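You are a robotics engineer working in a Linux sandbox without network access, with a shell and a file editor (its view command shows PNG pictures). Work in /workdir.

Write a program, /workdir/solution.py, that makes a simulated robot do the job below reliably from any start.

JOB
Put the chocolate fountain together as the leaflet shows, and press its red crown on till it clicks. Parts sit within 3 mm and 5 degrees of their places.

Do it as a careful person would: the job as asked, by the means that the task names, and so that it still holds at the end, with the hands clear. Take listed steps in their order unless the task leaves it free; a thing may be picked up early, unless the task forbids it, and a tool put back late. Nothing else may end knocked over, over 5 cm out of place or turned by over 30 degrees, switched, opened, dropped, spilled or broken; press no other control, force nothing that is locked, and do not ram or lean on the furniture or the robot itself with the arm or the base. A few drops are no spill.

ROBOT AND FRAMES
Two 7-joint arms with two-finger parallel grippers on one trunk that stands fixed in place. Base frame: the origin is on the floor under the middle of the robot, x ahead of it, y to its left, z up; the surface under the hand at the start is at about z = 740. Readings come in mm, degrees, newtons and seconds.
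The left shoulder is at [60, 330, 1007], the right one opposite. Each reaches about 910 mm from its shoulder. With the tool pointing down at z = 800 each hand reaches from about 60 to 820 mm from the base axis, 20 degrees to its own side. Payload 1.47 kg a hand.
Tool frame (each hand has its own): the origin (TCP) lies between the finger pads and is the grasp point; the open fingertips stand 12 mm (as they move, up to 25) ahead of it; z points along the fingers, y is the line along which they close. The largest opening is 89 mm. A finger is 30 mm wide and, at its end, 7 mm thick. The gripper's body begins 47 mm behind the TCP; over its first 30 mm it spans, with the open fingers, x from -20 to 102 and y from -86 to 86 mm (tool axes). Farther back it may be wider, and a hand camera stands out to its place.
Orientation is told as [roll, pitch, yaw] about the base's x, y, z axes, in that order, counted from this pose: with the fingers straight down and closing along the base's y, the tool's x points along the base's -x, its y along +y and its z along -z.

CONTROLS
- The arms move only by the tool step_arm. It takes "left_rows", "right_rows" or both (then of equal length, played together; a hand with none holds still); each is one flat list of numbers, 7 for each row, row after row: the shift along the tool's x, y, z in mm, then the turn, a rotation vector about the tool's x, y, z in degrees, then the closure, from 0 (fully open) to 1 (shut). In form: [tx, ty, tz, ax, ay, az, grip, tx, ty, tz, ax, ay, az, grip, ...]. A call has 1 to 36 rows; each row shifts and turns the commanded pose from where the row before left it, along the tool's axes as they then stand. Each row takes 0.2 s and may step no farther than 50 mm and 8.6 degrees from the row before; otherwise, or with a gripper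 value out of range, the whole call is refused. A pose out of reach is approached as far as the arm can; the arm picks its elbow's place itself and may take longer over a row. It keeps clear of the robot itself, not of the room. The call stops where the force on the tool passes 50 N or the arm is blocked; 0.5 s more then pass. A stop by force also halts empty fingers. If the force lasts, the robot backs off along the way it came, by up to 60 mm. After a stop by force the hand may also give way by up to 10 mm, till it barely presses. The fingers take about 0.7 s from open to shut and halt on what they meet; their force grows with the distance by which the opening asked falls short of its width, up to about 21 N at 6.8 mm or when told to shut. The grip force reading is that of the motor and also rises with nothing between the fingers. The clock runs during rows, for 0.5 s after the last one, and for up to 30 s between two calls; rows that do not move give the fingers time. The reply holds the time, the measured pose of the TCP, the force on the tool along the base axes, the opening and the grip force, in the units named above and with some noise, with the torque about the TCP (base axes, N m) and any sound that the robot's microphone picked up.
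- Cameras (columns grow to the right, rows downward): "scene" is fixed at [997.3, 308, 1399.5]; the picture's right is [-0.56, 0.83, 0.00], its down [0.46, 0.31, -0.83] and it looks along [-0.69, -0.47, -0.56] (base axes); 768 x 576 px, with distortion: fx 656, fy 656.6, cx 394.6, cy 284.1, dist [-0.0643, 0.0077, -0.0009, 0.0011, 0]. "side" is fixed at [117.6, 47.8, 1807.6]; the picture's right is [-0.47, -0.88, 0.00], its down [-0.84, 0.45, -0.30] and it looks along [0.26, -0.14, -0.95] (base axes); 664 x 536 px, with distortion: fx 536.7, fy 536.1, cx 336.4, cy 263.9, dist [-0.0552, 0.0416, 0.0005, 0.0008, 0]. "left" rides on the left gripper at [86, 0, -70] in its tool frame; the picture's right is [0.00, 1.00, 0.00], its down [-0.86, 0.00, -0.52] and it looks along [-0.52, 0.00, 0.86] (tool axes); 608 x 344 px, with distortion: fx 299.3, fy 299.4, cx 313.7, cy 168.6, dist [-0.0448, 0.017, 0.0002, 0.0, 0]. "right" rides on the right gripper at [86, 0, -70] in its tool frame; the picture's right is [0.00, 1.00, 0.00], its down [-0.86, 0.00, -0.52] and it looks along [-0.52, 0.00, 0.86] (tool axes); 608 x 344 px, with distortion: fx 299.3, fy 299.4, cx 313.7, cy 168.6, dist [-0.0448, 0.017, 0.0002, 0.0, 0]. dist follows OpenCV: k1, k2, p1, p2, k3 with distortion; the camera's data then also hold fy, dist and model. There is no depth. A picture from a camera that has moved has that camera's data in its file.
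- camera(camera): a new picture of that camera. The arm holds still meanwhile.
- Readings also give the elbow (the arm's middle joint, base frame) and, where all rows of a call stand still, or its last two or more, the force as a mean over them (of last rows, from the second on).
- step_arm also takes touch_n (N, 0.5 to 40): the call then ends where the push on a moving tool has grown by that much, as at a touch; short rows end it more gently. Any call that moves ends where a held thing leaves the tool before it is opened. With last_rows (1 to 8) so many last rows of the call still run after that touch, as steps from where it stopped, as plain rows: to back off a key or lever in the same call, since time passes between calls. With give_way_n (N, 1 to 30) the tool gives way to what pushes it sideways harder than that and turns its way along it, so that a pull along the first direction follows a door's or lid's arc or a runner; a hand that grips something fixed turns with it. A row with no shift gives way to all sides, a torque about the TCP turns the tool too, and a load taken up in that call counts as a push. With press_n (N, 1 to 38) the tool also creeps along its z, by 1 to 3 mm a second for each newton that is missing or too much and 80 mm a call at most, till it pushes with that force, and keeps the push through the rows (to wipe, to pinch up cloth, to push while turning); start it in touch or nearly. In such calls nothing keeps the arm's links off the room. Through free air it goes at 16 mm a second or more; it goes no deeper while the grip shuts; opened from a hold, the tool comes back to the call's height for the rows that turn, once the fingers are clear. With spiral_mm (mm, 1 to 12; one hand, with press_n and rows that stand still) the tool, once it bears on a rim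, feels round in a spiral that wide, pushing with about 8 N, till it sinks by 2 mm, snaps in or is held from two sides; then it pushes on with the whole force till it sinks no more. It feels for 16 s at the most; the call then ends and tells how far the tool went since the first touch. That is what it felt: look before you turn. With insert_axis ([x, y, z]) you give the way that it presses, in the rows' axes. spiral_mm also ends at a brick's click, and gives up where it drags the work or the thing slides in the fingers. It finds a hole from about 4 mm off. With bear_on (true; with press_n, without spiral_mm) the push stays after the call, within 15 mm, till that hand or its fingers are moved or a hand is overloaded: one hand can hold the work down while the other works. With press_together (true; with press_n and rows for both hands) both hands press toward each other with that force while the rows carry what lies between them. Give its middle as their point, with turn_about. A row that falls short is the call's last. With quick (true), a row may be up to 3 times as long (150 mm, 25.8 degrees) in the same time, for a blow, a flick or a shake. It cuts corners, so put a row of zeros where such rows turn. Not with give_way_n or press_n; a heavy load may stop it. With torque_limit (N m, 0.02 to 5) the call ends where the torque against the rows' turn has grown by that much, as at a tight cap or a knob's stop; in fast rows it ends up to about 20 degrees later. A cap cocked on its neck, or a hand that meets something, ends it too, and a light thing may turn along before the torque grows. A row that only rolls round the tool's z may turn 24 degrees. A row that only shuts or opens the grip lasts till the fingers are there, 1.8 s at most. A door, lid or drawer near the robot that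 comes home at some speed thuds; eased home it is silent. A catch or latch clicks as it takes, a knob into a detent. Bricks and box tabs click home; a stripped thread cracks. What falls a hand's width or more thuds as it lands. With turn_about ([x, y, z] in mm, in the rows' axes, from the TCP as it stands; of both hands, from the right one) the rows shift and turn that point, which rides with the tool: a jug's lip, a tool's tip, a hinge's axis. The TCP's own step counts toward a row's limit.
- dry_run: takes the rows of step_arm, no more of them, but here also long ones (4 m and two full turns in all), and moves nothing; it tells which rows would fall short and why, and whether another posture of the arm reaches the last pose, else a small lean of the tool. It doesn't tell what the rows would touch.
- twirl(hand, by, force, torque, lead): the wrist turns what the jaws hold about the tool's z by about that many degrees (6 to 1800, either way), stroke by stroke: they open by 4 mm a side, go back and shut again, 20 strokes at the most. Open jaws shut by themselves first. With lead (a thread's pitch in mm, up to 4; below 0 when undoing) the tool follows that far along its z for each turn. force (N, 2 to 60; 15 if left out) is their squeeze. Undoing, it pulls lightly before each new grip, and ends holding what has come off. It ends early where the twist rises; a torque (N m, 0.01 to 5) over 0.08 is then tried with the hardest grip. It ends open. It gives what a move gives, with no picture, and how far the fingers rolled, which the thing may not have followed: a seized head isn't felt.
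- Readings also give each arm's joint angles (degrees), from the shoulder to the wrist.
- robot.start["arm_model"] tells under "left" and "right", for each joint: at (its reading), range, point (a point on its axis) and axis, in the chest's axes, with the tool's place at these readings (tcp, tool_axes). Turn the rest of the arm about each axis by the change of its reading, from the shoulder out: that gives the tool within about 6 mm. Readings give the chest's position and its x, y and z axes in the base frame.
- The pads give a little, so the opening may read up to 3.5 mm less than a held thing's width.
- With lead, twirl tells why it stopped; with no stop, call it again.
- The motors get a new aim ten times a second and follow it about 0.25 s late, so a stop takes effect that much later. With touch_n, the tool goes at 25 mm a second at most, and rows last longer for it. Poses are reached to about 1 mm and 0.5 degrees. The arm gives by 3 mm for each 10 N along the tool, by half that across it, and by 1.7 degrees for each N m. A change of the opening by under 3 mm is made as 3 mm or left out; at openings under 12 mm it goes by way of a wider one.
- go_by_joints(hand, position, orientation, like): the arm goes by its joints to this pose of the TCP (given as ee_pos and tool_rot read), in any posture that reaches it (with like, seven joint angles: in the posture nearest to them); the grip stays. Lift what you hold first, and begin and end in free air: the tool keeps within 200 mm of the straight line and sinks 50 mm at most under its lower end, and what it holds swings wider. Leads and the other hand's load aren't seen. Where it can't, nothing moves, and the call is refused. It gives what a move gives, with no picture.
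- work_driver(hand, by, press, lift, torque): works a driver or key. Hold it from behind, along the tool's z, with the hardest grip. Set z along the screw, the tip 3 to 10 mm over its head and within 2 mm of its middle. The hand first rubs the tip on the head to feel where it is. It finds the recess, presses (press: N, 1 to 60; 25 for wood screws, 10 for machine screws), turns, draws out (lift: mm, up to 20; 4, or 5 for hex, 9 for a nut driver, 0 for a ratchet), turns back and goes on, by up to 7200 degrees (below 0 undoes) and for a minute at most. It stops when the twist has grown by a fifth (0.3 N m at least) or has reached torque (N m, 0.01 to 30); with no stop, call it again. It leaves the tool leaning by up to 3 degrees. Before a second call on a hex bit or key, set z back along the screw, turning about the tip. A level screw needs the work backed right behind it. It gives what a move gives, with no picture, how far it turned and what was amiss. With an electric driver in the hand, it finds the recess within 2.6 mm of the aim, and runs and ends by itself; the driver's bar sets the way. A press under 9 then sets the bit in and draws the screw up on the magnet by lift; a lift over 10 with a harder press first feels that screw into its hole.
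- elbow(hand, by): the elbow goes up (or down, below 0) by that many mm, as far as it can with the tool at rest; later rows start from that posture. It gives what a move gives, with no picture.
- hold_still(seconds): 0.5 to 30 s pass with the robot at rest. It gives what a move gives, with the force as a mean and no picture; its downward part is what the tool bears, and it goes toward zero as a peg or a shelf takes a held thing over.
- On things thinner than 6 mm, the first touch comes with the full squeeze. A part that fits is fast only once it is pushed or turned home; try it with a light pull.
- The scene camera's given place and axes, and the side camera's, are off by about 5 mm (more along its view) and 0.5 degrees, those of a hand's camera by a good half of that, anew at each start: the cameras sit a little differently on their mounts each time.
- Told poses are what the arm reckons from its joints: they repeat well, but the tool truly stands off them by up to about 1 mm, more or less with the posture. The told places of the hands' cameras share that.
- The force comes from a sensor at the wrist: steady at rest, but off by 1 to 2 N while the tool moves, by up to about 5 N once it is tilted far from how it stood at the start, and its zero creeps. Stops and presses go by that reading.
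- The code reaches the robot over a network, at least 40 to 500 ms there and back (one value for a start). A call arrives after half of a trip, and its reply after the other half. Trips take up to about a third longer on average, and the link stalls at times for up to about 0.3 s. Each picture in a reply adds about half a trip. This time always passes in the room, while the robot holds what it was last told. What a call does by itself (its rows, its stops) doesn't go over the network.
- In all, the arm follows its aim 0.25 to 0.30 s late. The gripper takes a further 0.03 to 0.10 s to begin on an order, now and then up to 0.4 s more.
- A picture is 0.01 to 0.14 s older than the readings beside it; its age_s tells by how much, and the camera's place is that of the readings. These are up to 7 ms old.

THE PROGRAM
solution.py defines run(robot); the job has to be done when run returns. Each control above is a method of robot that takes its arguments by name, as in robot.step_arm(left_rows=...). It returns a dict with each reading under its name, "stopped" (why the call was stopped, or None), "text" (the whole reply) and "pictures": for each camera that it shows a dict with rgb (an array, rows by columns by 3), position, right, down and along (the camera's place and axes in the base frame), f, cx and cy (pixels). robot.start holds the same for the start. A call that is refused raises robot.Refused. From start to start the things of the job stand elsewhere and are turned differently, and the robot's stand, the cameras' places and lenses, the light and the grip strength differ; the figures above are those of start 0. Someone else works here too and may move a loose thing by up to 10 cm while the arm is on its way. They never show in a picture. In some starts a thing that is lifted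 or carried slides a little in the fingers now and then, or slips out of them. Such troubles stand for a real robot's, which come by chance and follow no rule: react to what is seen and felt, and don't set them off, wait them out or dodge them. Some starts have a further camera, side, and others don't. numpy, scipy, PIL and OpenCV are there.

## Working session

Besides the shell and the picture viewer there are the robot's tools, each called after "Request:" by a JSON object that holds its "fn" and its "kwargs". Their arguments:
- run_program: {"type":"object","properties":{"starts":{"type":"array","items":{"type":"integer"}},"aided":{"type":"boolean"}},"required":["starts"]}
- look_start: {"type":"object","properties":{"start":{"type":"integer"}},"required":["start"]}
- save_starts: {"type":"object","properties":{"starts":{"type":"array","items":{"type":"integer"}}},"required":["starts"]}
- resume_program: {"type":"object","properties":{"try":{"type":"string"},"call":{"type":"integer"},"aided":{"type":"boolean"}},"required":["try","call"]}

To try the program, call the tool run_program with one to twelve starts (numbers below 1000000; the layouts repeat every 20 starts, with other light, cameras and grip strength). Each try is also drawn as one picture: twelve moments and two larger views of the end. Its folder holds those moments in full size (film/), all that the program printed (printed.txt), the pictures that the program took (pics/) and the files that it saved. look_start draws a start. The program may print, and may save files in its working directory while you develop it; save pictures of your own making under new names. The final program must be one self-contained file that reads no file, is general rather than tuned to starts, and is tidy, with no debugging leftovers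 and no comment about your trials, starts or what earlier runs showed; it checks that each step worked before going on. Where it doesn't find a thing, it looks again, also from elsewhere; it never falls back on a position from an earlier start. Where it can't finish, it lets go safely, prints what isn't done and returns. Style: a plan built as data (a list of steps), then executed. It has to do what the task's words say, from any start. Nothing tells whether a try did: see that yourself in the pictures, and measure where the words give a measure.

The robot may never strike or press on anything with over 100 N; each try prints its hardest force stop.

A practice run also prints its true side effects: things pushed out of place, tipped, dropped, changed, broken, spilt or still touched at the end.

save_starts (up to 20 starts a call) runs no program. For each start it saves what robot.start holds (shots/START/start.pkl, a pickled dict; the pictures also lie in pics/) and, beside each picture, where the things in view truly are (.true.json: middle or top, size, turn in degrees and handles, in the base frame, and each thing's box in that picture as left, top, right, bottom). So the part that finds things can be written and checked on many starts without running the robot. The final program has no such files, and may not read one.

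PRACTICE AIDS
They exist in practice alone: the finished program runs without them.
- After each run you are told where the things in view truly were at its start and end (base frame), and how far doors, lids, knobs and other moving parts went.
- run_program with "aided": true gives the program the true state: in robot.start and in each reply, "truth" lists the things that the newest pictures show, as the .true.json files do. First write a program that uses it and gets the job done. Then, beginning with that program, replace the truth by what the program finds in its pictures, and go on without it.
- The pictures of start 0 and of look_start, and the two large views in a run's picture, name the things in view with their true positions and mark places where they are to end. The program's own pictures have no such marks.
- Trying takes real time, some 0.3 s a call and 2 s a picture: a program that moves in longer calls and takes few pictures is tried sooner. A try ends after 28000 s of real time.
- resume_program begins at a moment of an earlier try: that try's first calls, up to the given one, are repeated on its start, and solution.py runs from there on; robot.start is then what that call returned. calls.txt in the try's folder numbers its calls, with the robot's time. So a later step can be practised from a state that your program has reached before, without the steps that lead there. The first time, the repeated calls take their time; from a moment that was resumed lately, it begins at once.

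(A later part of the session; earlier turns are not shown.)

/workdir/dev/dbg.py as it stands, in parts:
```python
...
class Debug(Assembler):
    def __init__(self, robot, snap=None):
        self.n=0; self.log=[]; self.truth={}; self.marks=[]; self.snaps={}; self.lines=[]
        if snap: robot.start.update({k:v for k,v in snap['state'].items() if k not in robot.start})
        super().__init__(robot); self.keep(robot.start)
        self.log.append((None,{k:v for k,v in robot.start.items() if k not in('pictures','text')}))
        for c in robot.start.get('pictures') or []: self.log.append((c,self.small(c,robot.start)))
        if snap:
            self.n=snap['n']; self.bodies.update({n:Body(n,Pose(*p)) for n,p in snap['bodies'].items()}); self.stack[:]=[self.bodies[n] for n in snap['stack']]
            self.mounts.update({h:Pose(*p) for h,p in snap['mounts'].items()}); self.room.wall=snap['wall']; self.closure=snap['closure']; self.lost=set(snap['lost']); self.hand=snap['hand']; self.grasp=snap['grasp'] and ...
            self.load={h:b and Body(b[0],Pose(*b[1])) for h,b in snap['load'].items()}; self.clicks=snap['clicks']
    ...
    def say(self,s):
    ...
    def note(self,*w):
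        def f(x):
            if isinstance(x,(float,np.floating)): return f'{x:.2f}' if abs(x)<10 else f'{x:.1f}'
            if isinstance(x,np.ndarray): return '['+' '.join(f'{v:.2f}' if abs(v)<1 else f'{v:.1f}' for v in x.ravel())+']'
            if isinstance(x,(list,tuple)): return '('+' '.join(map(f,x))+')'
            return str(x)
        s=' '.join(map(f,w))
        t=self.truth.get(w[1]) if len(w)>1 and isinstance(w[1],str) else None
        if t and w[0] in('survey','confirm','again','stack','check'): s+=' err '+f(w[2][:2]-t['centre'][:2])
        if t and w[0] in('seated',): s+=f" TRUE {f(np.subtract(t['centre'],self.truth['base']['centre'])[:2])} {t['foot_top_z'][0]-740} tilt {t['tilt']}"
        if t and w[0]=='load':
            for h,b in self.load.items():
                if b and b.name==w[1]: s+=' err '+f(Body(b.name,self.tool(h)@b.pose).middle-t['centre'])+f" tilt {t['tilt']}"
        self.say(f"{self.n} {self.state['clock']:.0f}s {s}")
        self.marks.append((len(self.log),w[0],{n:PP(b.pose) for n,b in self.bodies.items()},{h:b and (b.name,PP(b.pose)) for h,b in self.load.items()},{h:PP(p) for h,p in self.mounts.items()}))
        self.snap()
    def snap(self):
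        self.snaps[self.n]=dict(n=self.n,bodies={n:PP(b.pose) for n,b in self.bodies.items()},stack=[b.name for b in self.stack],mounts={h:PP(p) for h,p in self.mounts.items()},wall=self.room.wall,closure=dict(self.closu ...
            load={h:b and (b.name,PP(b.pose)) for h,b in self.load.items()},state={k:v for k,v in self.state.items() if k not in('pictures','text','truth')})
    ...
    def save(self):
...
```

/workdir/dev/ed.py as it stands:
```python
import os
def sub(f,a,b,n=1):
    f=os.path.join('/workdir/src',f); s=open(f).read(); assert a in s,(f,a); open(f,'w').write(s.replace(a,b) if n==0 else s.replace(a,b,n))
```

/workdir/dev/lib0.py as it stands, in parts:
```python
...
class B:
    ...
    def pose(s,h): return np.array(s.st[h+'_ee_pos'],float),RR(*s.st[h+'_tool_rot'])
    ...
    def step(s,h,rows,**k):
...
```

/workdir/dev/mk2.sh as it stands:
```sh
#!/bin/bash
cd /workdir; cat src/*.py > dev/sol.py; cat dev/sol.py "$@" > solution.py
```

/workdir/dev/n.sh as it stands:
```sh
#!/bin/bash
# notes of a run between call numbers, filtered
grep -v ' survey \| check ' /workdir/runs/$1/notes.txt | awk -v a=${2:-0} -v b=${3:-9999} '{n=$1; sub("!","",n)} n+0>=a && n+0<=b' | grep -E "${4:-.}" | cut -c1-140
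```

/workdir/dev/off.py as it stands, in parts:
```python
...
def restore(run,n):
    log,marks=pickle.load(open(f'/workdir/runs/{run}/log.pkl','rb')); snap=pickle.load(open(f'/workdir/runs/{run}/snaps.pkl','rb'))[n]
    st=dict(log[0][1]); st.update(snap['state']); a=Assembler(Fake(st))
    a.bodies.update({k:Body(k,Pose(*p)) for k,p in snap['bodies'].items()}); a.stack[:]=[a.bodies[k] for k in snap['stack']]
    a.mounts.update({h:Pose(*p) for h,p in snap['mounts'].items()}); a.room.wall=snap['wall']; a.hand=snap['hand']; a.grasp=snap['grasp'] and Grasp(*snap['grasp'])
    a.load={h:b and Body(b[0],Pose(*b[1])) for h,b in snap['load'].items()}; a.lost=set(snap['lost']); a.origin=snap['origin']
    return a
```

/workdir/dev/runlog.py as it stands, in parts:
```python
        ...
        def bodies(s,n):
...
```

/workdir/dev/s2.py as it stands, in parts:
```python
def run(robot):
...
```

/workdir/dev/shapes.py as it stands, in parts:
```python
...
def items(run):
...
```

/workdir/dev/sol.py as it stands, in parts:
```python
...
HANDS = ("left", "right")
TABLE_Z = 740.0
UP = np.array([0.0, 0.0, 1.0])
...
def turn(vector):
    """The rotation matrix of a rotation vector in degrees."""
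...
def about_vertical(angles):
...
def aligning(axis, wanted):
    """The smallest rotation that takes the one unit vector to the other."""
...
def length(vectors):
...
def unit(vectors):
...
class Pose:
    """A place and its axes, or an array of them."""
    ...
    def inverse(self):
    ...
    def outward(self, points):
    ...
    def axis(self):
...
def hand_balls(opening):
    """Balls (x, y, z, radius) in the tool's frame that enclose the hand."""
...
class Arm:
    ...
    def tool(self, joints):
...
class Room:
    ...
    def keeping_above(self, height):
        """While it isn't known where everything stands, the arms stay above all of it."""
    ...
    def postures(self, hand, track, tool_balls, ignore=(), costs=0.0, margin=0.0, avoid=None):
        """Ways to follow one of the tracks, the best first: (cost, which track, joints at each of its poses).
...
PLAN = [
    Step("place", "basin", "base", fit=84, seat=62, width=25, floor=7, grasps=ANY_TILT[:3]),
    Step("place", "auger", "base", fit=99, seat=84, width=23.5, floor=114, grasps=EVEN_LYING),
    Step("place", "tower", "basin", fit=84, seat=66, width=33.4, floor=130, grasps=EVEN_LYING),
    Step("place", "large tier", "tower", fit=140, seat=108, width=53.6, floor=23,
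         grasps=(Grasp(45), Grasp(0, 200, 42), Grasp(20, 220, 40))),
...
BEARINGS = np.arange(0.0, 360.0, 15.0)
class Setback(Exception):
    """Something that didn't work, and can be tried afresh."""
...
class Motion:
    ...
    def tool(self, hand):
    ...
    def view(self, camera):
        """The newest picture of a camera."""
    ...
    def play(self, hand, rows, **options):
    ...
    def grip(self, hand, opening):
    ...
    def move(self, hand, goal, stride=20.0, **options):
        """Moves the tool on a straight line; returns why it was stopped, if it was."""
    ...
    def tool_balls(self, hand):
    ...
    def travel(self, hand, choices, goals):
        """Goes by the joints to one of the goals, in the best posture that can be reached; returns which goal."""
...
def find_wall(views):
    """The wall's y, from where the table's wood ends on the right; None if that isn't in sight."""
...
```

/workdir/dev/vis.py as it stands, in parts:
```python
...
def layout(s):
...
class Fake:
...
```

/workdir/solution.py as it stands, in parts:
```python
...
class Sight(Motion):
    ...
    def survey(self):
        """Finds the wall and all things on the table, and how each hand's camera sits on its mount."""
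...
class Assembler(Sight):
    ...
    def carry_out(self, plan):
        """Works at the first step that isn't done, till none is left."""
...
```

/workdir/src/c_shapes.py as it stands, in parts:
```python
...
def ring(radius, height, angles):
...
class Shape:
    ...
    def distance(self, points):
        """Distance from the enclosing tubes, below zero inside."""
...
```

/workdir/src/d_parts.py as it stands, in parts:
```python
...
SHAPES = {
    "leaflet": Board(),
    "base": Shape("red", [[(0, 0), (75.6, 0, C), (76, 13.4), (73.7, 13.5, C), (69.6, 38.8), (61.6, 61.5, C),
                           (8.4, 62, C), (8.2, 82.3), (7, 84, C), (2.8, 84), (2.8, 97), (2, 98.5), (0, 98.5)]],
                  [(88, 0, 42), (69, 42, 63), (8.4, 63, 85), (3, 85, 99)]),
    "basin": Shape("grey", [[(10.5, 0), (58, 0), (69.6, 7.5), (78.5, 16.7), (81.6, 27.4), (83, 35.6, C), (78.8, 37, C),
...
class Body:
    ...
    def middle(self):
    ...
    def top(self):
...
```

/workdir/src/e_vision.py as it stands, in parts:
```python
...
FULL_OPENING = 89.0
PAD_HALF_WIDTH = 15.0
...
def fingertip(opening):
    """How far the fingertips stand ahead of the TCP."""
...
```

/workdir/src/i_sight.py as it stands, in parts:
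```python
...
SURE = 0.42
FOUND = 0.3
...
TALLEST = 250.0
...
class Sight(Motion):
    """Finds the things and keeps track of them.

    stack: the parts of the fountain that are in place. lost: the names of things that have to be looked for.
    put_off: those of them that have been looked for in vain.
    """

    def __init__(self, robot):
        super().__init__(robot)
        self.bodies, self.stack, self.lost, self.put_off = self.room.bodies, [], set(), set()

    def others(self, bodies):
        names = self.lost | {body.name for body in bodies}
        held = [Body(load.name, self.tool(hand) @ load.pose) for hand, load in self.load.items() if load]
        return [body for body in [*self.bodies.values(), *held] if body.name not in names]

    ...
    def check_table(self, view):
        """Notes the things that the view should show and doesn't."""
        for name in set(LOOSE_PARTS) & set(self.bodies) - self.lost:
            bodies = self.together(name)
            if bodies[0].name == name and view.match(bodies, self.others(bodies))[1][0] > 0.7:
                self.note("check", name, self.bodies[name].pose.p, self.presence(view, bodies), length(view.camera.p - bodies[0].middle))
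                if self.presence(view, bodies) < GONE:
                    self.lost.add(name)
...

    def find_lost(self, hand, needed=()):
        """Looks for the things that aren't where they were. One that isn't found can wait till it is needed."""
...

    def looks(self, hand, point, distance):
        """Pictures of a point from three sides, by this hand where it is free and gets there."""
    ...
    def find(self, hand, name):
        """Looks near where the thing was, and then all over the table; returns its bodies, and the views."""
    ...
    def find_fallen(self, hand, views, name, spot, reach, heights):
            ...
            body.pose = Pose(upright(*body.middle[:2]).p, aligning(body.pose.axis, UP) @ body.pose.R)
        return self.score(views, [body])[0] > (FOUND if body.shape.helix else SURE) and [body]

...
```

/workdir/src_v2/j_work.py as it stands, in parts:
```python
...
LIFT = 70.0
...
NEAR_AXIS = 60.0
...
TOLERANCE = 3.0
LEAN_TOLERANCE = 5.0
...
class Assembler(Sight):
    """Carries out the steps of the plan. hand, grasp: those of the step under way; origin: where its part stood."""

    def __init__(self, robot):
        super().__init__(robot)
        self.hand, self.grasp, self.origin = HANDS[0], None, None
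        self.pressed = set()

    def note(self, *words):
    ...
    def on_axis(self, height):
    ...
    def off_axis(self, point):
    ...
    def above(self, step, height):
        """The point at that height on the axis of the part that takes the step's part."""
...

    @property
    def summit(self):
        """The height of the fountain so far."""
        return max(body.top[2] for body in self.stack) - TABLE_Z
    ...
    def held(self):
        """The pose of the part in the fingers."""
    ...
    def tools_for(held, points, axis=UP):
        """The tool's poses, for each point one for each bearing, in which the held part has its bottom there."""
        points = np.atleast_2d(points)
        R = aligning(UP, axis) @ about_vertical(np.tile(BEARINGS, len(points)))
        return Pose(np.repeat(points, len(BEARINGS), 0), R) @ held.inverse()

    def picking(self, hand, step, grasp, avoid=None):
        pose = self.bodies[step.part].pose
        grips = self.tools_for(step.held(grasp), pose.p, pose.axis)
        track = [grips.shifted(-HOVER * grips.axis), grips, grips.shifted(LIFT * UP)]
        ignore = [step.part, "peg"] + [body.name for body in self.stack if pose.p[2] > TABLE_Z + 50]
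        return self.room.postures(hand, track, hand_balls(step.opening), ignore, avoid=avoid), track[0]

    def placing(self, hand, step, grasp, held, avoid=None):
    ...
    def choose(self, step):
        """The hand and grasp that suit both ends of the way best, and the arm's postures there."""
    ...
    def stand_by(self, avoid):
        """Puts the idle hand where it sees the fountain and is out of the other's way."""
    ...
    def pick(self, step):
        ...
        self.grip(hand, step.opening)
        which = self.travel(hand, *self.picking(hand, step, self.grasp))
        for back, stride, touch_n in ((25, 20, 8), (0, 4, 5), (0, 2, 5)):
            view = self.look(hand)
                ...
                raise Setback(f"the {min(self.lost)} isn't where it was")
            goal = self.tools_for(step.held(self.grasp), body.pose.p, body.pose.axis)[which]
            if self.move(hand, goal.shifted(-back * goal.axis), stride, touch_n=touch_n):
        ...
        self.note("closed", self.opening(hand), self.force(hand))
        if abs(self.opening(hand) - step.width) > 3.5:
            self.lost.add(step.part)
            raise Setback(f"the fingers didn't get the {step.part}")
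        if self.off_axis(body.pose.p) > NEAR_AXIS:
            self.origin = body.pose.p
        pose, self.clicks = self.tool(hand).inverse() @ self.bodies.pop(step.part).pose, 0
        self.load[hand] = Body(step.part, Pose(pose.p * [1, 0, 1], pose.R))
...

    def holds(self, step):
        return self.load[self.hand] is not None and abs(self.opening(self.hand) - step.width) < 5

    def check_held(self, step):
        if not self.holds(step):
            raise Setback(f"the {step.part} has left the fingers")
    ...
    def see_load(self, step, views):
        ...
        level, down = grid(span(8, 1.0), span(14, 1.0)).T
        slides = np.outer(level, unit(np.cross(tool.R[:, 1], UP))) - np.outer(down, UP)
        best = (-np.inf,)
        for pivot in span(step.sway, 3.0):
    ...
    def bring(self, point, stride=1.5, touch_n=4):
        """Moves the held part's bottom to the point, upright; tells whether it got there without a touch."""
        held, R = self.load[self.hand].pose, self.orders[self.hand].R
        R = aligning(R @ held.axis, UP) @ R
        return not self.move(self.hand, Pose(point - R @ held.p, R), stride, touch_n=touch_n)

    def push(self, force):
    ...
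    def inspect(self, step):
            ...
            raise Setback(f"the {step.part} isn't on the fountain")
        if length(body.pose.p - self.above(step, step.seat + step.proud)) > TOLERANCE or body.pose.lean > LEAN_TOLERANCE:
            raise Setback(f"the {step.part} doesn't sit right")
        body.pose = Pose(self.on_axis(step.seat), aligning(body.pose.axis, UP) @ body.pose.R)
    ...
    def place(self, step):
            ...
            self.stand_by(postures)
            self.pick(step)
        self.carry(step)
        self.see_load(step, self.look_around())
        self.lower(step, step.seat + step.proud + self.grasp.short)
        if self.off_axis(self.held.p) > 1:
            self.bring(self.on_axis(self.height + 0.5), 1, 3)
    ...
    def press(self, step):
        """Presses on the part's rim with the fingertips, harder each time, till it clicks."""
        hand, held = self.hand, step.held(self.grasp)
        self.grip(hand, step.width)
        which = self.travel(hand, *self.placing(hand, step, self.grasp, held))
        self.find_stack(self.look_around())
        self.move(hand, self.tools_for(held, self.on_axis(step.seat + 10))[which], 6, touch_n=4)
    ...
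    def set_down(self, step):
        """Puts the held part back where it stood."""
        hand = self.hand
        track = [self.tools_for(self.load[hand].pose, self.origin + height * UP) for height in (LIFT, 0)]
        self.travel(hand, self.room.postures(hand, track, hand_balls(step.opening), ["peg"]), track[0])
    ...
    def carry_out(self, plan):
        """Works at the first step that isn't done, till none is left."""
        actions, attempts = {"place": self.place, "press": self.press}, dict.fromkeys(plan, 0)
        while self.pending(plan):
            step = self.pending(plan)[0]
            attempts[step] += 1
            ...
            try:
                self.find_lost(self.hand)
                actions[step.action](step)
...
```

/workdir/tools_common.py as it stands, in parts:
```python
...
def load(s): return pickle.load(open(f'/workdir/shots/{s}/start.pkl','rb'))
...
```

```bash
cd /workdir/dev; python - <<'EOF'
from ed import sub
sub('i_sight.py','''    put_off: those of them that have been looked for in vain.''','''    put_off: those that have been looked for in vain.''')
sub('i_sight.py','names = self.lost | {body.name for body in bodies}','names = self.lost | self.put_off | {body.name for body in bodies}')
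sub('i_sight.py','set(self.bodies) - self.lost:','set(self.bodies) - self.lost - self.put_off:')
s=open('../src/i_sight.py').read()
a=s.index("    def find_lost(self"); b=s.index("    def looks(self")
s=s[:a]+'''    def find_lost(self, hand, needed="base"):
        """Looks for the things that aren't where they were. One that isn't found can wait till it is needed."""
        self.lost |= self.put_off & {needed}
        while self.lost:
            name = max(self.lost, key=lambda name: (name == "base", name == needed, name))
            tallest = TALLEST if name == "base" else max(110, *(SHAPES[lost].height + 20 for lost in self.lost))
            with self.room.keeping_above(tallest):
                found, views = self.find(hand, name)
            if not found and name in ("base", needed):
                raise Setback(f"the {name} can't be found")
            self.lost.remove(name)
            self.put_off.add(name)
            if found:
                self.put_off.remove(name)
                for body in found:
                    self.bodies.setdefault(body.name, body).pose = body.pose
                self.check_table(views[0])

'''+s[b:]
open('../src/i_sight.py','w').write(s)
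sub('i_sight.py','> (FOUND if body.shape.helix else SURE) and [body]','> (FOUND + SURE) / 2 and [body]')
# work
sub('j_work.py','''    """Carries out the steps of the plan. hand, grasp: those of the step under way; origin: where its part stood."""''','''    """Carries out the steps of the plan. hand, grasp: those of the step under way; homes: where the parts stood."""''')
sub('j_work.py','''        self.hand, self.grasp, self.origin = HANDS[0], None, None
        self.pressed = set()
''','''        self.hand, self.grasp, self.homes, self.pressed = HANDS[0], None, {}, set()
''')
sub('j_work.py','''        R = aligning(UP, axis) @ about_vertical(np.tile(BEARINGS, len(points)))
        return Pose(np.repeat(points, len(BEARINGS), 0), R) @ held.inverse()
''','''        bearings = BEARINGS + np.degrees(np.arctan2(axis[1], axis[0]))
        R = aligning(UP, axis) @ about_vertical(np.tile(bearings, len(points)))
        return Pose(np.repeat(points, len(BEARINGS), 0), R) @ held.inverse()

    def nearest_tool(self, held, point, axis=UP):
        """Of those poses, the one that takes the least turn from the present one."""
        R = self.orders[self.hand].R
        R = aligning(R @ held.axis, axis) @ R
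        return Pose(point - R @ held.p, R)
''')
sub('j_work.py','''[body.name for body in self.stack if pose.p[2] > TABLE_Z + 50]''','''[body.name for body in self.stack if self.off_axis(pose.p) < 15]''')
sub('j_work.py','''        which = self.travel(hand, *self.picking(hand, step, self.grasp))
''','''        self.travel(hand, *self.picking(hand, step, self.grasp))
''')
sub('j_work.py','''self.tools_for(step.held(self.grasp), body.pose.p, body.pose.axis)[which]''','''self.nearest_tool(step.held(self.grasp), body.pose.p, body.pose.axis)''')
sub('j_work.py','''        if self.off_axis(body.pose.p) > NEAR_AXIS:
            self.origin = body.pose.p
''','''        if body.pose.lean < 3 and body.pose.p[2] < TABLE_Z + 12:
            self.homes[step.part] = body.pose.p
''')
sub('j_work.py','''        slides = np.outer(level, unit(np.cross(tool.R[:, 1], UP))) - np.outer(down, UP)
''','''        slides = np.outer(level, np.cross(tool.R[:, 1], self.held.axis)) - np.outer(down, self.held.axis)
''')
sub('j_work.py','''        held, R = self.load[self.hand].pose, self.orders[self.hand].R
        R = aligning(R @ held.axis, UP) @ R
        return not self.move(self.hand, Pose(point - R @ held.p, R), stride, touch_n=touch_n)
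''','''        return not self.move(self.hand, self.nearest_tool(self.load[self.hand].pose, point), stride, touch_n=touch_n)
''')
sub('j_work.py','''        hand = self.hand
        track = [self.tools_for(self.load[hand].pose, self.origin + height * UP) for height in (LIFT, 0)]''','''        hand, home = self.hand, self.homes[step.part]
        track = [self.tools_for(self.load[hand].pose, home + height * UP) for height in (LIFT, 0)]''')
sub('j_work.py','self.origin','home',0)
sub('j_work.py','''        actions, attempts = {"place": self.place, "press": self.press}, dict.fromkeys(plan, 0)
''','''        actions, attempts = {"place": self.place, "press": self.press}, dict.fromkeys(plan, 0)
        self.homes = {name: body.pose.p for name, body in self.bodies.items()}
''')
sub('j_work.py','self.find_lost(self.hand)','self.find_lost(self.hand, step.part)')
sub('j_work.py','''            self.pick(step)
        self.carry(step)
''','''            self.pick(step)
        elif ways := self.placing(self.hand, step, self.grasp, self.load[self.hand].pose, [])[0]:
            self.stand_by(ways[0][2])
        self.carry(step)
''')
sub('j_work.py','''        if length(body.pose.p - self.above(step, step.seat + step.proud)) > TOLERANCE or body.pose.lean > LEAN_TOLERANCE:
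''','''        miss = length(body.pose.p - self.above(step, step.seat + step.proud))
        if miss > TOLERANCE or body.pose.lean > LEAN_TOLERANCE:
''')
for f in('dbg.py','off.py'):
    s=open(f).read(); s=s.replace("self.origin=snap['origin']","self.homes=snap.get('homes',{})").replace("origin=self.origin","homes=dict(self.homes)").replace("; a.origin=snap['origin']","; a.homes=snap.get('homes',{})")
    s=s.replace("if t and w[0] in('seated',)","if t and w[0]=='fallen': s+=' err '+f(w[2]-t['centre'])+f\" tilt {t['tilt']}\"\n        if t and w[0] in('seated',)")
    open(f,'w').write(s)
EOF
cat > inj.py <<'EOF'

# drops chosen parts once, on purpose, to exercise the recovery
_carry=Debug.carry
DONE=set()
def carry(a,step):
    name=step.part
    if name in DROPS and name not in DONE:
        DONE.add(name); h=a.hand; rng=np.random.default_rng(int(abs(a.state['left_ee_pos'][0]*1000)))
        d=ring(1,0,rng.uniform(0,6.28))
        if name in('auger','tower','guide'):
            R=turn(np.cross(UP,d)*{'auger':14,'tower':38,'guide':50}[name])@a.tool(h).R
            a.move(h,Pose(a.held.p+(30*d if name=='auger' else 0)-10*UP-R@a.load[h].pose.p,R))
        else:
            near=[b for b in a.bodies.values() if b.name not in('leaflet','peg','auger','tower') and b not in a.stack[1:] and (b.name!='base' or name in('basin',))]
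            b=min(near,key=lambda b:length(b.middle-a.held.p)+rng.uniform(0,100))
            p=b.pose.p+d*rng.uniform(.3,.85)*(b.shape.radius+SHAPES[name].radius); p[2]=max(810,b.top[2]+25)
            T=[a.tools_for(a.load[h].pose,p)]
            a.travel(h,a.room.postures(h,T,a.tool_balls(h)),T[0])
        a.grip(h,89); a.play(h,np.zeros((5,6))); a.grip(h,0); a.say(f'!{a.n} INJECTED drop of {name}')
        raise Setback('injected')
    return _carry(a,step)
Debug.carry=carry
_say=Debug.say
Debug.say=lambda self,s:_say(self,'!'+s if ' fallen ' in s else s.lstrip('!') if 'MOVED' in s or 'heard' in s else s)
EOF
cat > t5.py <<'EOF'
from off import *
from cases import cases
S={s.part:s for s in PLAN if s.action=='place'}
for run in('032_start61','032_start62','032_start63','032_start65'):
  snaps=pickle.load(open(f'/workdir/runs/{run}/snaps.pkl','rb')); n=min(k for k in snaps if k>35 and not any(snaps[k]['load'].values()))
  for name,h in(('auger',11.8),('tower',25.7)):
    out=[]
    for az in range(0,360,45):
        a=restore(run,n); b=a.bodies[name]; ax=ring(1,0,np.radians(az)); b.pose=Pose(np.r_[b.pose.p[:2],740+h]+ax*35,aligning(UP,ax))
        for done in PLAN[:PLAN.index(S[name])]:
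            a.bodies[done.part].pose=Pose(a.on_axis(done.seat),np.eye(3)); a.stack.append(a.bodies[done.part])
        if a.room.distance(b.pose.outward(b.shape.surface),[name,'peg'])[b.pose.outward(b.shape.surface)[:,2]>745].min()<0: out.append('x'); continue
        try: hand,g,_=a.choose(S[name]); out.append(f'{hand[0]}{g.tilt}')
        except Setback: out.append('NONE')
    print(run[-2:],name,out,flush=True)
EOF
bash mk2.sh dev/dbg.py dev/s2.py; time python t5.py
```

```text
61 auger ['l-90', 'x', 'x', 'NONE', 'l-75', 'l-75', 'l-90', 'x']
61 tower ['NONE', 'l-90', 'NONE', 'l-75', 'l30', 'x', 'NONE', 'x']
62 auger ['NONE', 'NONE', 'x', 'NONE', 'l-75', 'NONE', 'l-75', 'x']
62 tower ['NONE', 'NONE', 'NONE', 'l-90', 'l30', 'l45', 'x', 'x']
63 auger ['NONE', 'l-90', 'NONE', 'l-75', 'l-75', 'x', 'NONE', 'x']
63 tower ['x', 'x', 'l45', 'x', 'x', 'x', 'r-75', 'x']
65 auger ['NONE', 'NONE', 'x', 'NONE', 'l-75', 'l-75', 'l-90', 'NONE']
65 tower ['x', 'l-75', 'l-75', 'x', 'x', 'x', 'r-75', 'x']
real	0m21.412s
user	0m20.734s
sys	0m0.672s
```

```bash
cd /workdir/dev; cat > t6.py <<'EOF'
from off import *
S={s.part:s for s in PLAN if s.action=='place'}
for run in('032_start61','032_start62'):
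  snaps=pickle.load(open(f'/workdir/runs/{run}/snaps.pkl','rb')); n=min(k for k in snaps if k>35 and not any(snaps[k]['load'].values()))
  for name,h in(('auger',11.8),('tower',25.7)):
    for az in range(0,360,45):
        a=restore(run,n); b=a.bodies[name]; ax=ring(1,0,np.radians(az)); b.pose=Pose(np.r_[b.pose.p[:2],740+h]+ax*35,aligning(UP,ax))
        for done in PLAN[:PLAN.index(S[name])]:
            a.bodies[done.part].pose=Pose(a.on_axis(done.seat),np.eye(3)); a.stack.append(a.bodies[done.part])
        if a.room.distance(b.pose.outward(b.shape.surface),[name,'peg'])[b.pose.outward(b.shape.surface)[:,2]>745].min()<0: continue
        st=S[name]; out=[]
        for g in st.grasps[3:]:
            grips=a.tools_for(st.held(g),b.pose.p,b.pose.axis); B=hand_balls(st.opening)
            free=((a.room.distance(grips.outward(B[:,:3]),[name,'peg'])-B[:,3]).min(1)>0).sum()
            out.append(f"{g.tilt}:{free}/{len(a.picking('left',st,g,[])[0])}/{len(a.placing('left',st,g,st.held(g),[])[0])}")
        print(run[-2:],name,az,b.top[:2].round(),*out,flush=True)
print(a.room.arms['left'].limits)
EOF
python t6.py
```

```text
61 auger 0 [727. 211.] 45:0/0/239 -75:1/0/190 -60:1/0/243 -90:1/95/168 75:1/0/185
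61 auger 135 [404. 345.] 45:0/0/239 -75:0/0/176 -60:0/0/239 -90:0/0/159 75:0/0/197
61 auger 180 [349. 211.] 45:0/0/239 -75:1/107/190 -60:1/2/243 -90:1/153/168 75:1/122/185
61 auger 225 [404.  77.] 45:0/0/239 -75:1/231/190 -60:1/223/243 -90:1/241/168 75:1/231/185
61 auger 270 [538.  22.] 45:0/0/239 -75:0/0/176 -60:0/0/239 -90:1/239/158 75:0/0/201
61 tower 0 [826. 110.] 45:3/0/176 -75:4/0/167 -60:5/0/152 -90:4/0/128 75:4/0/162
61 tower 45 [768. 248.] 45:0/0/179 -75:2/0/160 -60:1/0/150 -90:3/31/138 75:3/0/164
61 tower 90 [631. 305.] 45:0/0/179 -75:0/0/162 -60:0/0/148 -90:0/0/143 75:0/0/156
61 tower 135 [493. 248.] 45:0/0/179 -75:3/138/175 -60:2/65/150 -90:3/155/138 75:3/145/161
61 tower 180 [436. 110.] 45:3/210/176 -75:5/242/169 -60:5/206/154 -90:5/288/144 75:5/286/160
61 tower 270 [631. -85.] 45:0/0/179 -75:0/0/162 -60:0/0/148 -90:0/0/143 75:0/0/156
62 auger 0 [823. 237.] 45:0/0/342 -75:1/0/251 -60:1/0/296 -90:1/0/195 75:1/0/239
62 auger 45 [768. 371.] 45:0/0/342 -75:0/0/223 -60:0/0/287 -90:0/0/198 75:0/0/243
62 auger 135 [500. 371.] 45:0/0/342 -75:0/0/223 -60:0/0/287 -90:0/0/198 75:0/0/243
62 auger 180 [445. 237.] 45:0/0/342 -75:1/139/251 -60:1/36/296 -90:1/156/195 75:1/155/239
62 auger 225 [500. 103.] 45:0/0/342 -75:0/0/223 -60:0/0/287 -90:0/0/198 75:0/0/243
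62 auger 270 [634.  48.] 45:0/0/342 -75:1/222/251 -60:1/0/296 -90:1/219/195 75:1/220/239
62 tower 0 [933. 177.] 45:3/0/241 -75:5/0/173 -60:5/0/203 -90:4/0/155 75:5/0/173
62 tower 45 [876. 315.] 45:0/0/249 -75:1/0/182 -60:0/0/187 -90:2/0/145 75:3/0/174
62 tower 90 [738. 372.] 45:0/0/249 -75:0/0/172 -60:0/0/197 -90:0/0/157 75:0/0/181
62 tower 135 [600. 315.] 45:0/0/249 -75:1/33/182 -60:0/0/187 -90:2/182/145 75:3/53/174
62 tower 180 [543. 177.] 45:3/309/241 -75:5/264/173 -60:5/179/203 -90:5/272/167 75:5/357/174
62 tower 225 [600.  39.] 45:1/49/266 -75:2/138/177 -60:2/145/195 -90:4/180/147 75:4/240/169
[[-175. -116. -175.   -3. -175.  -95. -175.]
 [ 175.  118.  175.  181.  175.  178.  175.]]
```

```bash
cd /workdir/dev; cat > ../src/g_plan.py <<'EOF'


# -------------------------------------------------------------------------------------------------------- plan

@dataclass(frozen=True)
class Grasp:
    """A way to hold a part.

    width: between the fingers. floor: the height of the fingertips over the part's bottom.
    tilt: of the tool from the part's axis; below zero, the camera is uppermost. cost: against other grasps.
    short: how far above its seat the part has to be let go, for the hand to stay off the tower.
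    """
    width: float
    floor: float
    tilt: float
    cost: float = 0.0
    short: float = 0.0

    @property
    def held(self):
        """The part's pose in the tool's frame."""
        sine, cosine = np.sin(np.radians(self.tilt)), np.cos(np.radians(self.tilt))
        up, ahead = np.array([-sine, 0, -cosine]), np.array([-cosine, 0, sine])
        side, steep = -1 if self.tilt < 0 else 1, abs(self.tilt) > 45
        corner = np.array([side * PAD_HALF_WIDTH, 0, fingertip(self.width)])
        inset = 2 * PAD_HALF_WIDTH * max(cosine, 0) - 8 if steep else PAD_HALF_WIDTH * (1 - abs(self.tilt) / 45) ** 2
        return Pose(corner + side * inset * ahead - self.floor * up, np.array([ahead, np.cross(up, ahead), up]).T)

    @property
    def opening(self):
        return min(self.width + 26, FULL_OPENING)


def from_above(width, floor):
    return tuple(Grasp(width, floor, tilt, cost) for tilt, cost in ((0, 0), (15, 25), (30, 50), (45, 90)))


def from_aside(width, floor, cost=300):
    """Grasps for a part that has fallen over."""
    return tuple(Grasp(width, floor, tilt, cost + abs(tilt + 75)) for tilt in (-75, -60, -90, -105, -120, 75, 90, 105))


@dataclass(frozen=True)
class Step:
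    """One step of the job.

    fit, seat: the heights of the part's bottom over the table where its fit gets tight, and when it is home.
    proud: how far above its seat it rests unpressed. sway: how far it is looked for turned in the fingers.
    nests: whether it goes into its bearer, and not over it.
    """
    action: str
    part: str
    onto: str
    fit: float
    seat: float
    grasps: tuple
    proud: float = 0.0
    sway: float = 15.0
    nests: bool = False


PLAN = [
    Step("place", "basin", "base", fit=84, seat=62, grasps=from_above(25, 7)[:3]),
    Step("place", "auger", "base", fit=99, seat=84,
         grasps=from_above(23.5, 114) + from_aside(23.5, 72) + from_aside(23.5, 104, 330)),
    Step("place", "tower", "basin", fit=84, seat=66,
         grasps=from_above(33.4, 130) + from_aside(39.3, 96) + from_aside(33.4, 130, 330)),
    Step("place", "large tier", "tower", fit=140, seat=108,
         grasps=(Grasp(53.6, 23, 45), Grasp(53.6, 23, 0, 200, short=42), Grasp(53.6, 23, 20, 220, short=40))),
    Step("place", "middle tier", "tower", fit=175, seat=143,
         grasps=(Grasp(48, 20, 0, short=8), Grasp(48, 20, 15, 25, short=7), *from_above(48, 20)[2:])),
    Step("place", "small tier", "tower", fit=212, seat=178, grasps=from_above(43.5, 17)),
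    Step("place", "crown", "tower", fit=226.5, seat=214, grasps=from_above(55.5, 14), proud=1.5),
    Step("press", "crown", "tower", fit=226.5, seat=214, grasps=from_above(46, 30)),
    Step("place", "guide", "crown", fit=244.5, seat=230, grasps=from_above(15.6, 18) + from_aside(15.6, 18),
         sway=0, nests=True),
]
EOF
python - <<'EOF'
from ed import sub
import re
f='j_work.py'
sub(f,'step.held(grasp)','grasp.held',0)
sub(f,'''        hand, held = self.hand, step.held(self.grasp)
        self.grip(hand, step.width)
        which = self.travel(hand, *self.placing(hand, step, self.grasp, held))
''','''        grasp = next(grasp for grasp in step.grasps if grasp.tilt == self.grasp.tilt)
        hand, held = self.hand, grasp.held
        self.grip(hand, grasp.width)
        which = self.travel(hand, *self.placing(hand, step, grasp, held))
''')
sub(f,'step.held(self.grasp)','self.grasp.held',0)
sub(f,'hand_balls(step.opening), ignore, avoid=avoid','hand_balls(grasp.opening), ignore, avoid=avoid',0)
sub(f,'step.opening','self.grasp.opening',0)
sub(f,'step.width','self.grasp.width',0)
sub(f,'''    def holds(self, step):
''','''    @property
    def holds(self):
''')
sub(f,'self.holds(step)','self.holds',0)
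EOF
sed -i 's/step\.opening/a.grasp.opening/' chaos.py
cat > t5.py <<'EOF'
from off import *
from tools_common import load
from collections import Counter
S={s.part:s for s in PLAN if s.action=='place'}; tally=Counter()
for s in range(int(sys.argv[1]),20,2):
  for name,h in(('auger',11.8),('tower',25.7)):
    out=[]
    for az in range(s*7%60,360,60):
        a=Assembler(Fake(load(s))); B=layout(s); a.bodies.update(B); a.stack.append(B['base']); a.room.wall=find_wall([a.view(c) for c in a.state['pictures']]) or -520
        b=a.bodies[name]; ax=ring(1,0,np.radians(az)); b.pose=Pose(np.r_[b.pose.p[:2],740+h]+ax*35,aligning(UP,ax))
        for done in PLAN[:PLAN.index(S[name])]:
            a.bodies[done.part].pose=Pose(a.on_axis(done.seat),np.eye(3)); a.stack.append(a.bodies[done.part])
        P=b.pose.outward(b.shape.surface)
        if a.room.distance(P,[name,'peg'])[P[:,2]>745].min()<0: out.append('x'); tally['x']+=1; continue
        try: hand,g,_=a.choose(S[name]); out.append(f'{hand[0]}{g.tilt}/{g.floor}'); tally[name,g.tilt,g.floor]+=1
        except Setback: out.append(f'NONE{az}@{b.middle[0]:.0f},{b.middle[1]-a.room.middle:.0f}'); tally[name,'none']+=1
    if any('NONE' in o for o in out): print(s,name,[o for o in out if 'NONE' in o],flush=True)
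print(sorted(tally.items(),key=str))
EOF
bash mk2.sh dev/dbg.py dev/s2.py; export OMP_NUM_THREADS=1; (python t5.py 0 > /tmp/a.txt & python t5.py 1 > /tmp/b.txt; wait); cat /tmp/a.txt /tmp/b.txt
```

```text
4 auger ['NONE268@605,169', 'NONE328@704,222']
8 auger ['NONE356@818,279']
8 tower ['NONE356@881,193']
12 auger ['NONE144@440,387']
16 tower ['NONE232@575,18', 'NONE352@760,93']
18 auger ['NONE246@537,140']
[('x', 39), (('auger', 'none'), 5), (('auger', -105, 104), 1), (('auger', -105, 72), 9), (('auger', -120, 104), 2), (('auger', -75, 72), 11), (('auger', -90, 104), 1), (('auger', -90, 72), 13), (('tower', 'none'), 3), (('tower', -105, 96), 3), (('tower', -120, 130), 1), (('tower', -75, 96), 7), (('tower', -90, 130), 1), (('tower', -90, 96), 10), (('tower', 105, 96), 1), (('tower', 30, 130), 9), (('tower', 45, 130), 4)]
3 auger ['NONE261@622,81']
15 auger ['NONE285@676,75']
17 auger ['NONE179@369,236']
[('x', 40), (('auger', 'none'), 3), (('auger', -105, 72), 17), (('auger', -75, 104), 1), (('auger', -75, 72), 10), (('auger', -90, 104), 1), (('auger', -90, 72), 10), (('auger', 105, 72), 1), (('auger', 90, 104), 1), (('tower', -105, 96), 5), (('tower', -75, 96), 15), (('tower', -90, 96), 8), (('tower', 30, 130), 5), (('tower', 45, 130), 3)]
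```

```bash
cd /workdir; cat > dev/s3.py <<'EOF'
DROPS={'auger','tower'}
def run(robot):
    global ATTEMPTS
    ATTEMPTS=4
    a=Debug(robot)
    try:
        a.survey()
        a.carry_out(PLAN[:3])
        print('DONE')
    except Setback as e: a.say(f'!GAVE UP {e}')
    except Exception: a.say('!'+traceback.format_exc()[-600:])
    a.save()
EOF
bash dev/mk2.sh dev/dbg.py dev/inj.py dev/s3.py && python -c "import ast;ast.parse(open('solution.py').read())" && echo BUILT
```

```text
BUILT
```

Request:
{"fn": "run_program", "kwargs": {"starts": [66,67,68,69], "aided": true}}

```text
start 66: the program ran to its end; ended at 570 s after 271 calls; force stops 0; side effects: none; picture: runs/034_start66/film.png
truly, at the start (base frame, mm): fountain base middle [386.0, -51.0, 789.0], turned 87.0 degrees; fountain basin middle [372.0, 148.0, 758.0], turned 82.0 degrees; fountain auger middle [577.0, 163.0, 827.0], turned -117.0 degrees; fountain tower middle [482.0, -249.0, 820.0], turned -60.0 degrees; large fountain tier middle [327.0, -221.0, 757.0], turned -92.0 degrees; middle fountain tier middle [347.0, -461.0, 755.0], turned -14.0 degrees; small fountain tier middle [589.0, 17.0, 754.0], turned 19.0 degrees; auger guide middle [549.0, -365.0, 756.0], turned -13.0 degrees; fountain crown middle [308.0, -348.0, 755.0], turned -111.0 degrees; drying peg middle [577.0, 163.0, 752.0], turned -117.0 degrees; fountain leaflet middle [774.0, -263.0, 873.0], turned -95.0 degrees
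truly, at the end (base frame, mm): fountain base middle [386.0, -51.0, 789.0], turned 87.0 degrees; fountain basin middle [387.0, -51.0, 821.0], turned 82.0 degrees; fountain auger middle [387.0, -51.0, 901.0], turned 106.0 degrees; fountain tower middle [386.0, -51.0, 886.0], turned -16.0 degrees; large fountain tier middle [327.0, -221.0, 757.0], turned -92.0 degrees; middle fountain tier middle [347.0, -461.0, 755.0], turned -14.0 degrees; small fountain tier middle [589.0, 17.0, 754.0], turned 19.0 degrees; auger guide middle [549.0, -365.0, 756.0], turned -13.0 degrees; fountain crown middle [308.0, -348.0, 755.0], turned -111.0 degrees; drying peg middle [577.0, 164.0, 752.0], turned -117.0 degrees
!92 INJECTED drop of auger
Trying again: injected.
!108 226s fallen auger [728.2 246.7 749.3] 89.5 0.33 err [1.2 0.75 -2.7] tilt 90
!117 254s fallen auger [727.3 247.5 750.2] 89.5 0.38 err [0.33 1.5 -1.8] tilt 90
Trying again: the auger isn't on the fountain.
!176 364s fallen auger [458.1 -46.9 837.3] 7.99 0.15 err [72.1 4.1 -63.7] tilt 0
!176 364s fallen auger [385.7 -51.1 902.6] 0.27 0.41 err [-0.32 -0.12 1.6] tilt 0
!189 417s fallen auger [385.8 -51.1 902.3] 0.08 0.40 err [-0.19 -0.06 1.3] tilt 0
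!231 INJECTED drop of tower
Trying again: injected.
DONE

start 67: the program ran to its end; ended at 546 s after 212 calls; force stops 0; side effects: none; picture: runs/034_start67/film.png
truly, at the start (base frame, mm): fountain base middle [424.0, -12.0, 789.0], turned -94.0 degrees; fountain basin middle [372.0, 227.0, 758.0], turned -70.0 degrees; fountain auger middle [559.0, 220.0, 827.0], turned -74.0 degrees; fountain tower middle [573.0, 105.0, 820.0], turned 92.0 degrees; large fountain tier middle [351.0, -177.0, 757.0], turned -89.0 degrees; middle fountain tier middle [360.0, -371.0, 755.0], turned -34.0 degrees; small fountain tier middle [563.0, -193.0, 754.0], turned -26.0 degrees; auger guide middle [606.0, -412.0, 756.0], turned 82.0 degrees; fountain crown middle [482.0, -329.0, 755.0], turned -9.0 degrees; drying peg middle [559.0, 220.0, 752.0], turned -74.0 degrees
truly, at the end (base frame, mm): fountain base middle [424.0, -12.0, 789.0], turned -94.0 degrees; fountain basin middle [424.0, -12.0, 821.0], turned -84.0 degrees; fountain auger middle [416.0, 434.0, 632.0], turned 128.0 degrees; fountain tower middle [573.0, 105.0, 820.0], turned 92.0 degrees; large fountain tier middle [351.0, -177.0, 757.0], turned -89.0 degrees; middle fountain tier middle [360.0, -371.0, 755.0], turned -34.0 degrees; small fountain tier middle [563.0, -193.0, 754.0], turned -26.0 degrees; auger guide middle [606.0, -412.0, 756.0], turned 82.0 degrees; fountain crown middle [482.0, -329.0, 755.0], turned -9.0 degrees; fountain leaflet middle [788.0, -167.0, 873.0], turned -96.0 degrees; drying peg middle [559.0, 220.0, 752.0], turned -74.0 degrees
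!91 INJECTED drop of auger
Trying again: injected.
!106 194s fallen auger [572.4 410.6 778.8] 69.3 0.10 err [156.4 -23.4 146.8] tilt 90
!106 194s fallen auger [470.5 440.9 802.4] 123.5 0.07 err [54.5 6.9 170.4] tilt 90
!130 260s fallen auger [898.8 -518.9 774.6] 70.3 0.20 err [482.8 -952.9 142.6] tilt 90
Trying again: the auger can't be found.
!145 319s fallen auger [486.2 415.6 764.4] 85.3 0.12 err [70.2 -18.4 132.4] tilt 90
!145 319s fallen auger [467.7 438.0 803.9] 121.8 0.10 err [51.7 4.0 171.9] tilt 90
!170 386s fallen auger [881.6 -499.4 778.0] 60.7 0.29 err [465.6 -933.4 146.0] tilt 90
!170 386s fallen auger [871.1 -490.6 779.9] 57.5 0.30 err [455.1 -924.6 147.9] tilt 90
Trying again: the auger can't be found.
!185 444s fallen auger [585.4 419.6 742.3] 82.9 0.08 err [169.4 -14.4 110.3] tilt 90
!185 444s fallen auger [550.7 413.9 787.4] 122.0 0.10 err [134.7 -20.1 155.4] tilt 90
!209 511s fallen auger [879.3 -498.7 773.6] 64.6 0.28 err [463.3 -932.7 141.6] tilt 90
!209 511s fallen auger [900.0 -511.7 780.2] 62.2 0.27 err [484.0 -945.7 148.2] tilt 90
Trying again: the auger can't be found.
!GAVE UP 4 attempts to place the auger have failed

start 68: the program ran to its end; ended at 572 s after 231 calls; force stops 0; side effects: none; picture: runs/034_start68/film.png
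truly, at the start (base frame, mm): fountain base middle [628.0, 2.0, 789.0], turned -89.0 degrees; fountain basin middle [516.0, 228.0, 758.0], turned -111.0 degrees; fountain auger middle [706.0, 230.0, 827.0], turned -86.0 degrees; fountain tower middle [766.0, 145.0, 820.0], turned 143.0 degrees; large fountain tier middle [561.0, -267.0, 757.0], turned 171.0 degrees; middle fountain tier middle [497.0, -426.0, 755.0], turned -138.0 degrees; small fountain tier middle [709.0, -135.0, 754.0], turned -180.0 degrees; auger guide middle [685.0, -320.0, 756.0], turned 143.0 degrees; fountain crown middle [595.0, -137.0, 755.0], turned -178.0 degrees; drying peg middle [706.0, 230.0, 752.0], turned -86.0 degrees
truly, at the end (base frame, mm): fountain base middle [628.0, 2.0, 789.0], turned -89.0 degrees; fountain basin middle [628.0, 2.0, 821.0], turned -111.0 degrees; fountain auger middle [607.0, 792.0, 462.0], turned 8.0 degrees; fountain tower middle [766.0, 145.0, 820.0], turned 143.0 degrees; large fountain tier middle [561.0, -267.0, 757.0], turned 171.0 degrees; middle fountain tier middle [497.0, -426.0, 755.0], turned -138.0 degrees; small fountain tier middle [709.0, -135.0, 754.0], turned -180.0 degrees; auger guide middle [685.0, -320.0, 756.0], turned 143.0 degrees; fountain crown middle [595.0, -137.0, 755.0], turned -178.0 degrees; drying peg middle [706.0, 230.0, 752.0], turned -86.0 degrees; fountain leaflet middle [888.0, -199.0, 873.0], turned -94.0 degrees
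!90 INJECTED drop of auger
Trying again: injected.
!106 195s fallen auger [706.3 424.0 764.5] 72.0 0.11 err [99.3 -368.0 302.5] tilt 90
!106 195s fallen auger [707.6 423.4 768.2] 74.8 0.14 err [100.6 -368.6 306.2] tilt 90
!131 261s fallen auger [879.3 -296.2 802.7] 67.6 0.17 err [272.3 -1088.2 340.7] tilt 90
Trying again: the auger can't be found.
!148 322s fallen auger [727.8 419.0 776.9] 101.8 0.09 err [120.8 -373.0 314.9] tilt 90
!148 322s fallen auger [643.1 442.1 809.6] 55.6 0.09 err [36.1 -349.9 347.6] tilt 90
!173 387s fallen auger [206.0 375.9 795.5] 122.9 0.30 err [-401.0 -416.1 333.5] tilt 90
!184 432s fallen auger [201.3 382.1 790.4] 123.0 0.01 err [-405.7 -409.9 328.4] tilt 90
Trying again: the auger can't be found.
!201 467s fallen auger [667.5 416.9 769.7] 72.0 0.08 err [60.5 -375.1 307.7] tilt 90
!201 467s fallen auger [695.5 429.8 799.4] 123.8 0.09 err [88.5 -362.2 337.4] tilt 90
!228 537s fallen auger [868.8 -320.2 789.5] 55.7 0.22 err [261.8 -1112.2 327.5] tilt 90
Trying again: the auger can't be found.
!GAVE UP 4 attempts to place the auger have failed

start 69: the program ran to its end; ended at 420 s after 215 calls; force stops 0; side effects: none; picture: runs/034_start69/film.png
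truly, at the start (base frame, mm): fountain base middle [573.0, -11.0, 789.0], turned -177.0 degrees; fountain basin middle [385.0, 220.0, 758.0], turned 95.0 degrees; fountain auger middle [685.0, 192.0, 827.0], turned -107.0 degrees; fountain tower middle [561.0, 123.0, 820.0], turned 75.0 degrees; large fountain tier middle [408.0, -104.0, 757.0], turned -91.0 degrees; middle fountain tier middle [497.0, -321.0, 755.0], turned 5.0 degrees; small fountain tier middle [530.0, -186.0, 754.0], turned -87.0 degrees; auger guide middle [630.0, -203.0, 756.0], turned 95.0 degrees; fountain crown middle [608.0, -297.0, 755.0], turned 6.0 degrees
truly, at the end (base frame, mm): fountain base middle [573.0, -11.0, 789.0], turned -177.0 degrees; fountain basin middle [573.0, -12.0, 821.0], turned 65.0 degrees; fountain auger middle [572.0, -11.0, 901.0], turned -112.0 degrees; fountain tower middle [573.0, -11.0, 886.0], turned 71.0 degrees; large fountain tier middle [408.0, -104.0, 757.0], turned -91.0 degrees; middle fountain tier middle [497.0, -321.0, 755.0], turned 5.0 degrees; small fountain tier middle [530.0, -186.0, 754.0], turned -87.0 degrees; auger guide middle [630.0, -203.0, 756.0], turned 95.0 degrees; fountain crown middle [608.0, -297.0, 755.0], turned 6.0 degrees; drying peg middle [685.0, 192.0, 752.0], turned -107.0 degrees; fountain leaflet middle [827.0, -196.0, 873.0], turned -85.0 degrees
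!99 INJECTED drop of auger
Trying again: injected.
!116 224s fallen auger [696.8 179.8 827.5] 0.13 0.41 err [-0.25 -0.15 0.46] tilt 0
!130 264s fallen auger [696.8 179.9 827.5] 0.13 0.38 err [-0.15 -0.10 0.51] tilt 0
!173 INJECTED drop of tower
Trying again: injected.
DONE
```

```bash
cd /workdir; dev/n.sh 034_start66 117 215 | cut -c1-130 | head -60; dev/n.sh 034_start66 231 250 'again|confirm'
```

```text
!117 254s fallen auger [727.3 247.5 750.2] 89.5 0.38 err [0.33 1.5 -1.8] tilt 90
117 254s choose auger left -105
121 262s confirm auger [661.7 208.9 749.5] 0.38 err [-65.3 -37.1]
123 267s confirm auger [659.4 208.3 749.5] 0.47 err [-67.6 -37.7]
125 270s confirm auger [660.5 208.4 749.5] 0.35 err [-66.5 -37.6]
126 271s at grip [0.86 0.08 0.25]
127 273s closed 23.2 [-0.40 0.10 0.80]
129 276s slide auger [-0.16 0.31 3.8]
129 276s load auger 0.44 91.5 err [1.6 0.21 -0.99] tilt 90
129 276s carry 100.9 377.5
152 315s slide auger [-0.73 -0.77 0.41]
152 315s find stack 0.62 [0.00 0.00 0.00]
152 315s stack base [385.9 -50.9 740.0] ([-1.9 -0.34 0.65] [0.54 -0.44 1.3]) err [-0.11 0.08]
152 315s load auger 0.36 1.75 err [-0.08 -0.24 1.8] tilt 2
153 bring auger by [  0.2   0.4 -11.8] miss [-0.5 -0.2  0.1] lean 0.25 
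155 bring auger by [ 0.6  0.2 -7.1] miss [-0.6 -0.2  0.2] lean 0.28 
155 322s gate [-0.61 -0.18 3.2] [0.00 0.00 0.00]
156 bring auger by [ 0.6  0.2 -7.2] miss [-0.2 -0.9 -0.5] lean 0.23 
157 bring auger by [  0.2   0.9 -12.5] miss [-0.2 -0.9  3.9] lean 0.23 STOP
157 329s lower [-0.24 -0.91 1.8] [-0.90 1.0 0.90]
162 333s find stack 0.73 [2.1 -0.70 0.00]
162 333s seated auger [-0.20 0.68 0.86] 0.14 0.24 TRUE [0.00 0.00] 84.0 tilt 0
!162 RECOVER the auger isn't on the fountain
169 346s again auger [317.8 -34.3 750.0] 0.13 err [-68.2 16.7]
172 353s again auger [317.8 -34.3 750.0] 0.12 err [-68.2 16.7]
176 364s again auger [364.9 15.5 750.0] 0.11 err [-21.1 66.5]
!176 364s fallen auger [458.1 -46.9 837.3] 7.99 0.15 err [72.1 4.1 -63.7] tilt 0
!176 364s fallen auger [385.7 -51.1 902.6] 0.27 0.41 err [-0.32 -0.12 1.6] tilt 0
!189 417s fallen auger [385.8 -51.1 902.3] 0.08 0.40 err [-0.19 -0.06 1.3] tilt 0
189 417s choose auger left 0
192 422s confirm auger [385.6 -51.6 825.3] 0.35 err [-0.38 -0.58]
194 426s confirm auger [385.8 -51.9 825.3] 0.42 err [-0.23 -0.86]
196 429s confirm auger [385.8 -51.5 825.3] 0.40 err [-0.18 -0.51]
197 431s at grip [0.21 0.63 0.04]
198 433s closed 22.7 [-0.20 -0.10 0.50]
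200 434s slide auger [-0.40 0.21 0.20]
200 434s load auger 0.41 0.92 err [-0.35 -1.5 2.3] tilt 0
204 436s slide auger [-0.20 0.41 0.53]
204 436s find stack 0.66 [0.00 0.00 0.00]
204 436s stack base [386.3 -51.9 740.0] ([-1.3 -0.26 -0.27] [0.68 -1.3 1.3]) err [0.28 -0.86]
204 436s load auger 0.40 0.18 err [-0.33 -1.9 2.1] tilt 1
205 bring auger by [ -1.7   0.1 -12.1] miss [ 0.4  0.  -0.1] lean 0.09 
207 bring auger by [-0.3 -0.1 -6.9] miss [ 0.6  0.5 -0.1] lean 0.15 
207 444s gate [0.62 0.48 2.9] [0.00 0.00 0.00]
208 bring auger by [-0.6 -0.5 -6.9] miss [ 0.4  0.  -0.1] lean 0.09 
209 bring auger by [ -0.4  -0.  -12.9] miss [ 0.2 -0.   3.5] lean 0.15 STOP
209 450s lower [0.22 -0.02 1.5] [-0.20 -0.40 1.1]
214 455s find stack 0.73 [0.70 0.70 0.00]
214 455s seated auger [0.76 -0.09 0.31] 0.10 0.37 TRUE [1.0 0.00] 84.0 tilt 0
214 455s choose tower right 0
237 496s again tower [470.6 -253.1 740.0] 0.34 err [1.6 0.86]
237 496s confirm tower [470.5 -254.3 740.0] 0.48 err [1.5 -0.33]
240 501s confirm tower [470.1 -253.9 740.0] 0.68 err [1.1 0.07]
242 506s confirm tower [470.2 -253.8 740.0] 0.56 err [1.2 0.23]
244 509s confirm tower [469.9 -253.5 740.0] 0.61 err [0.88 0.55]
```

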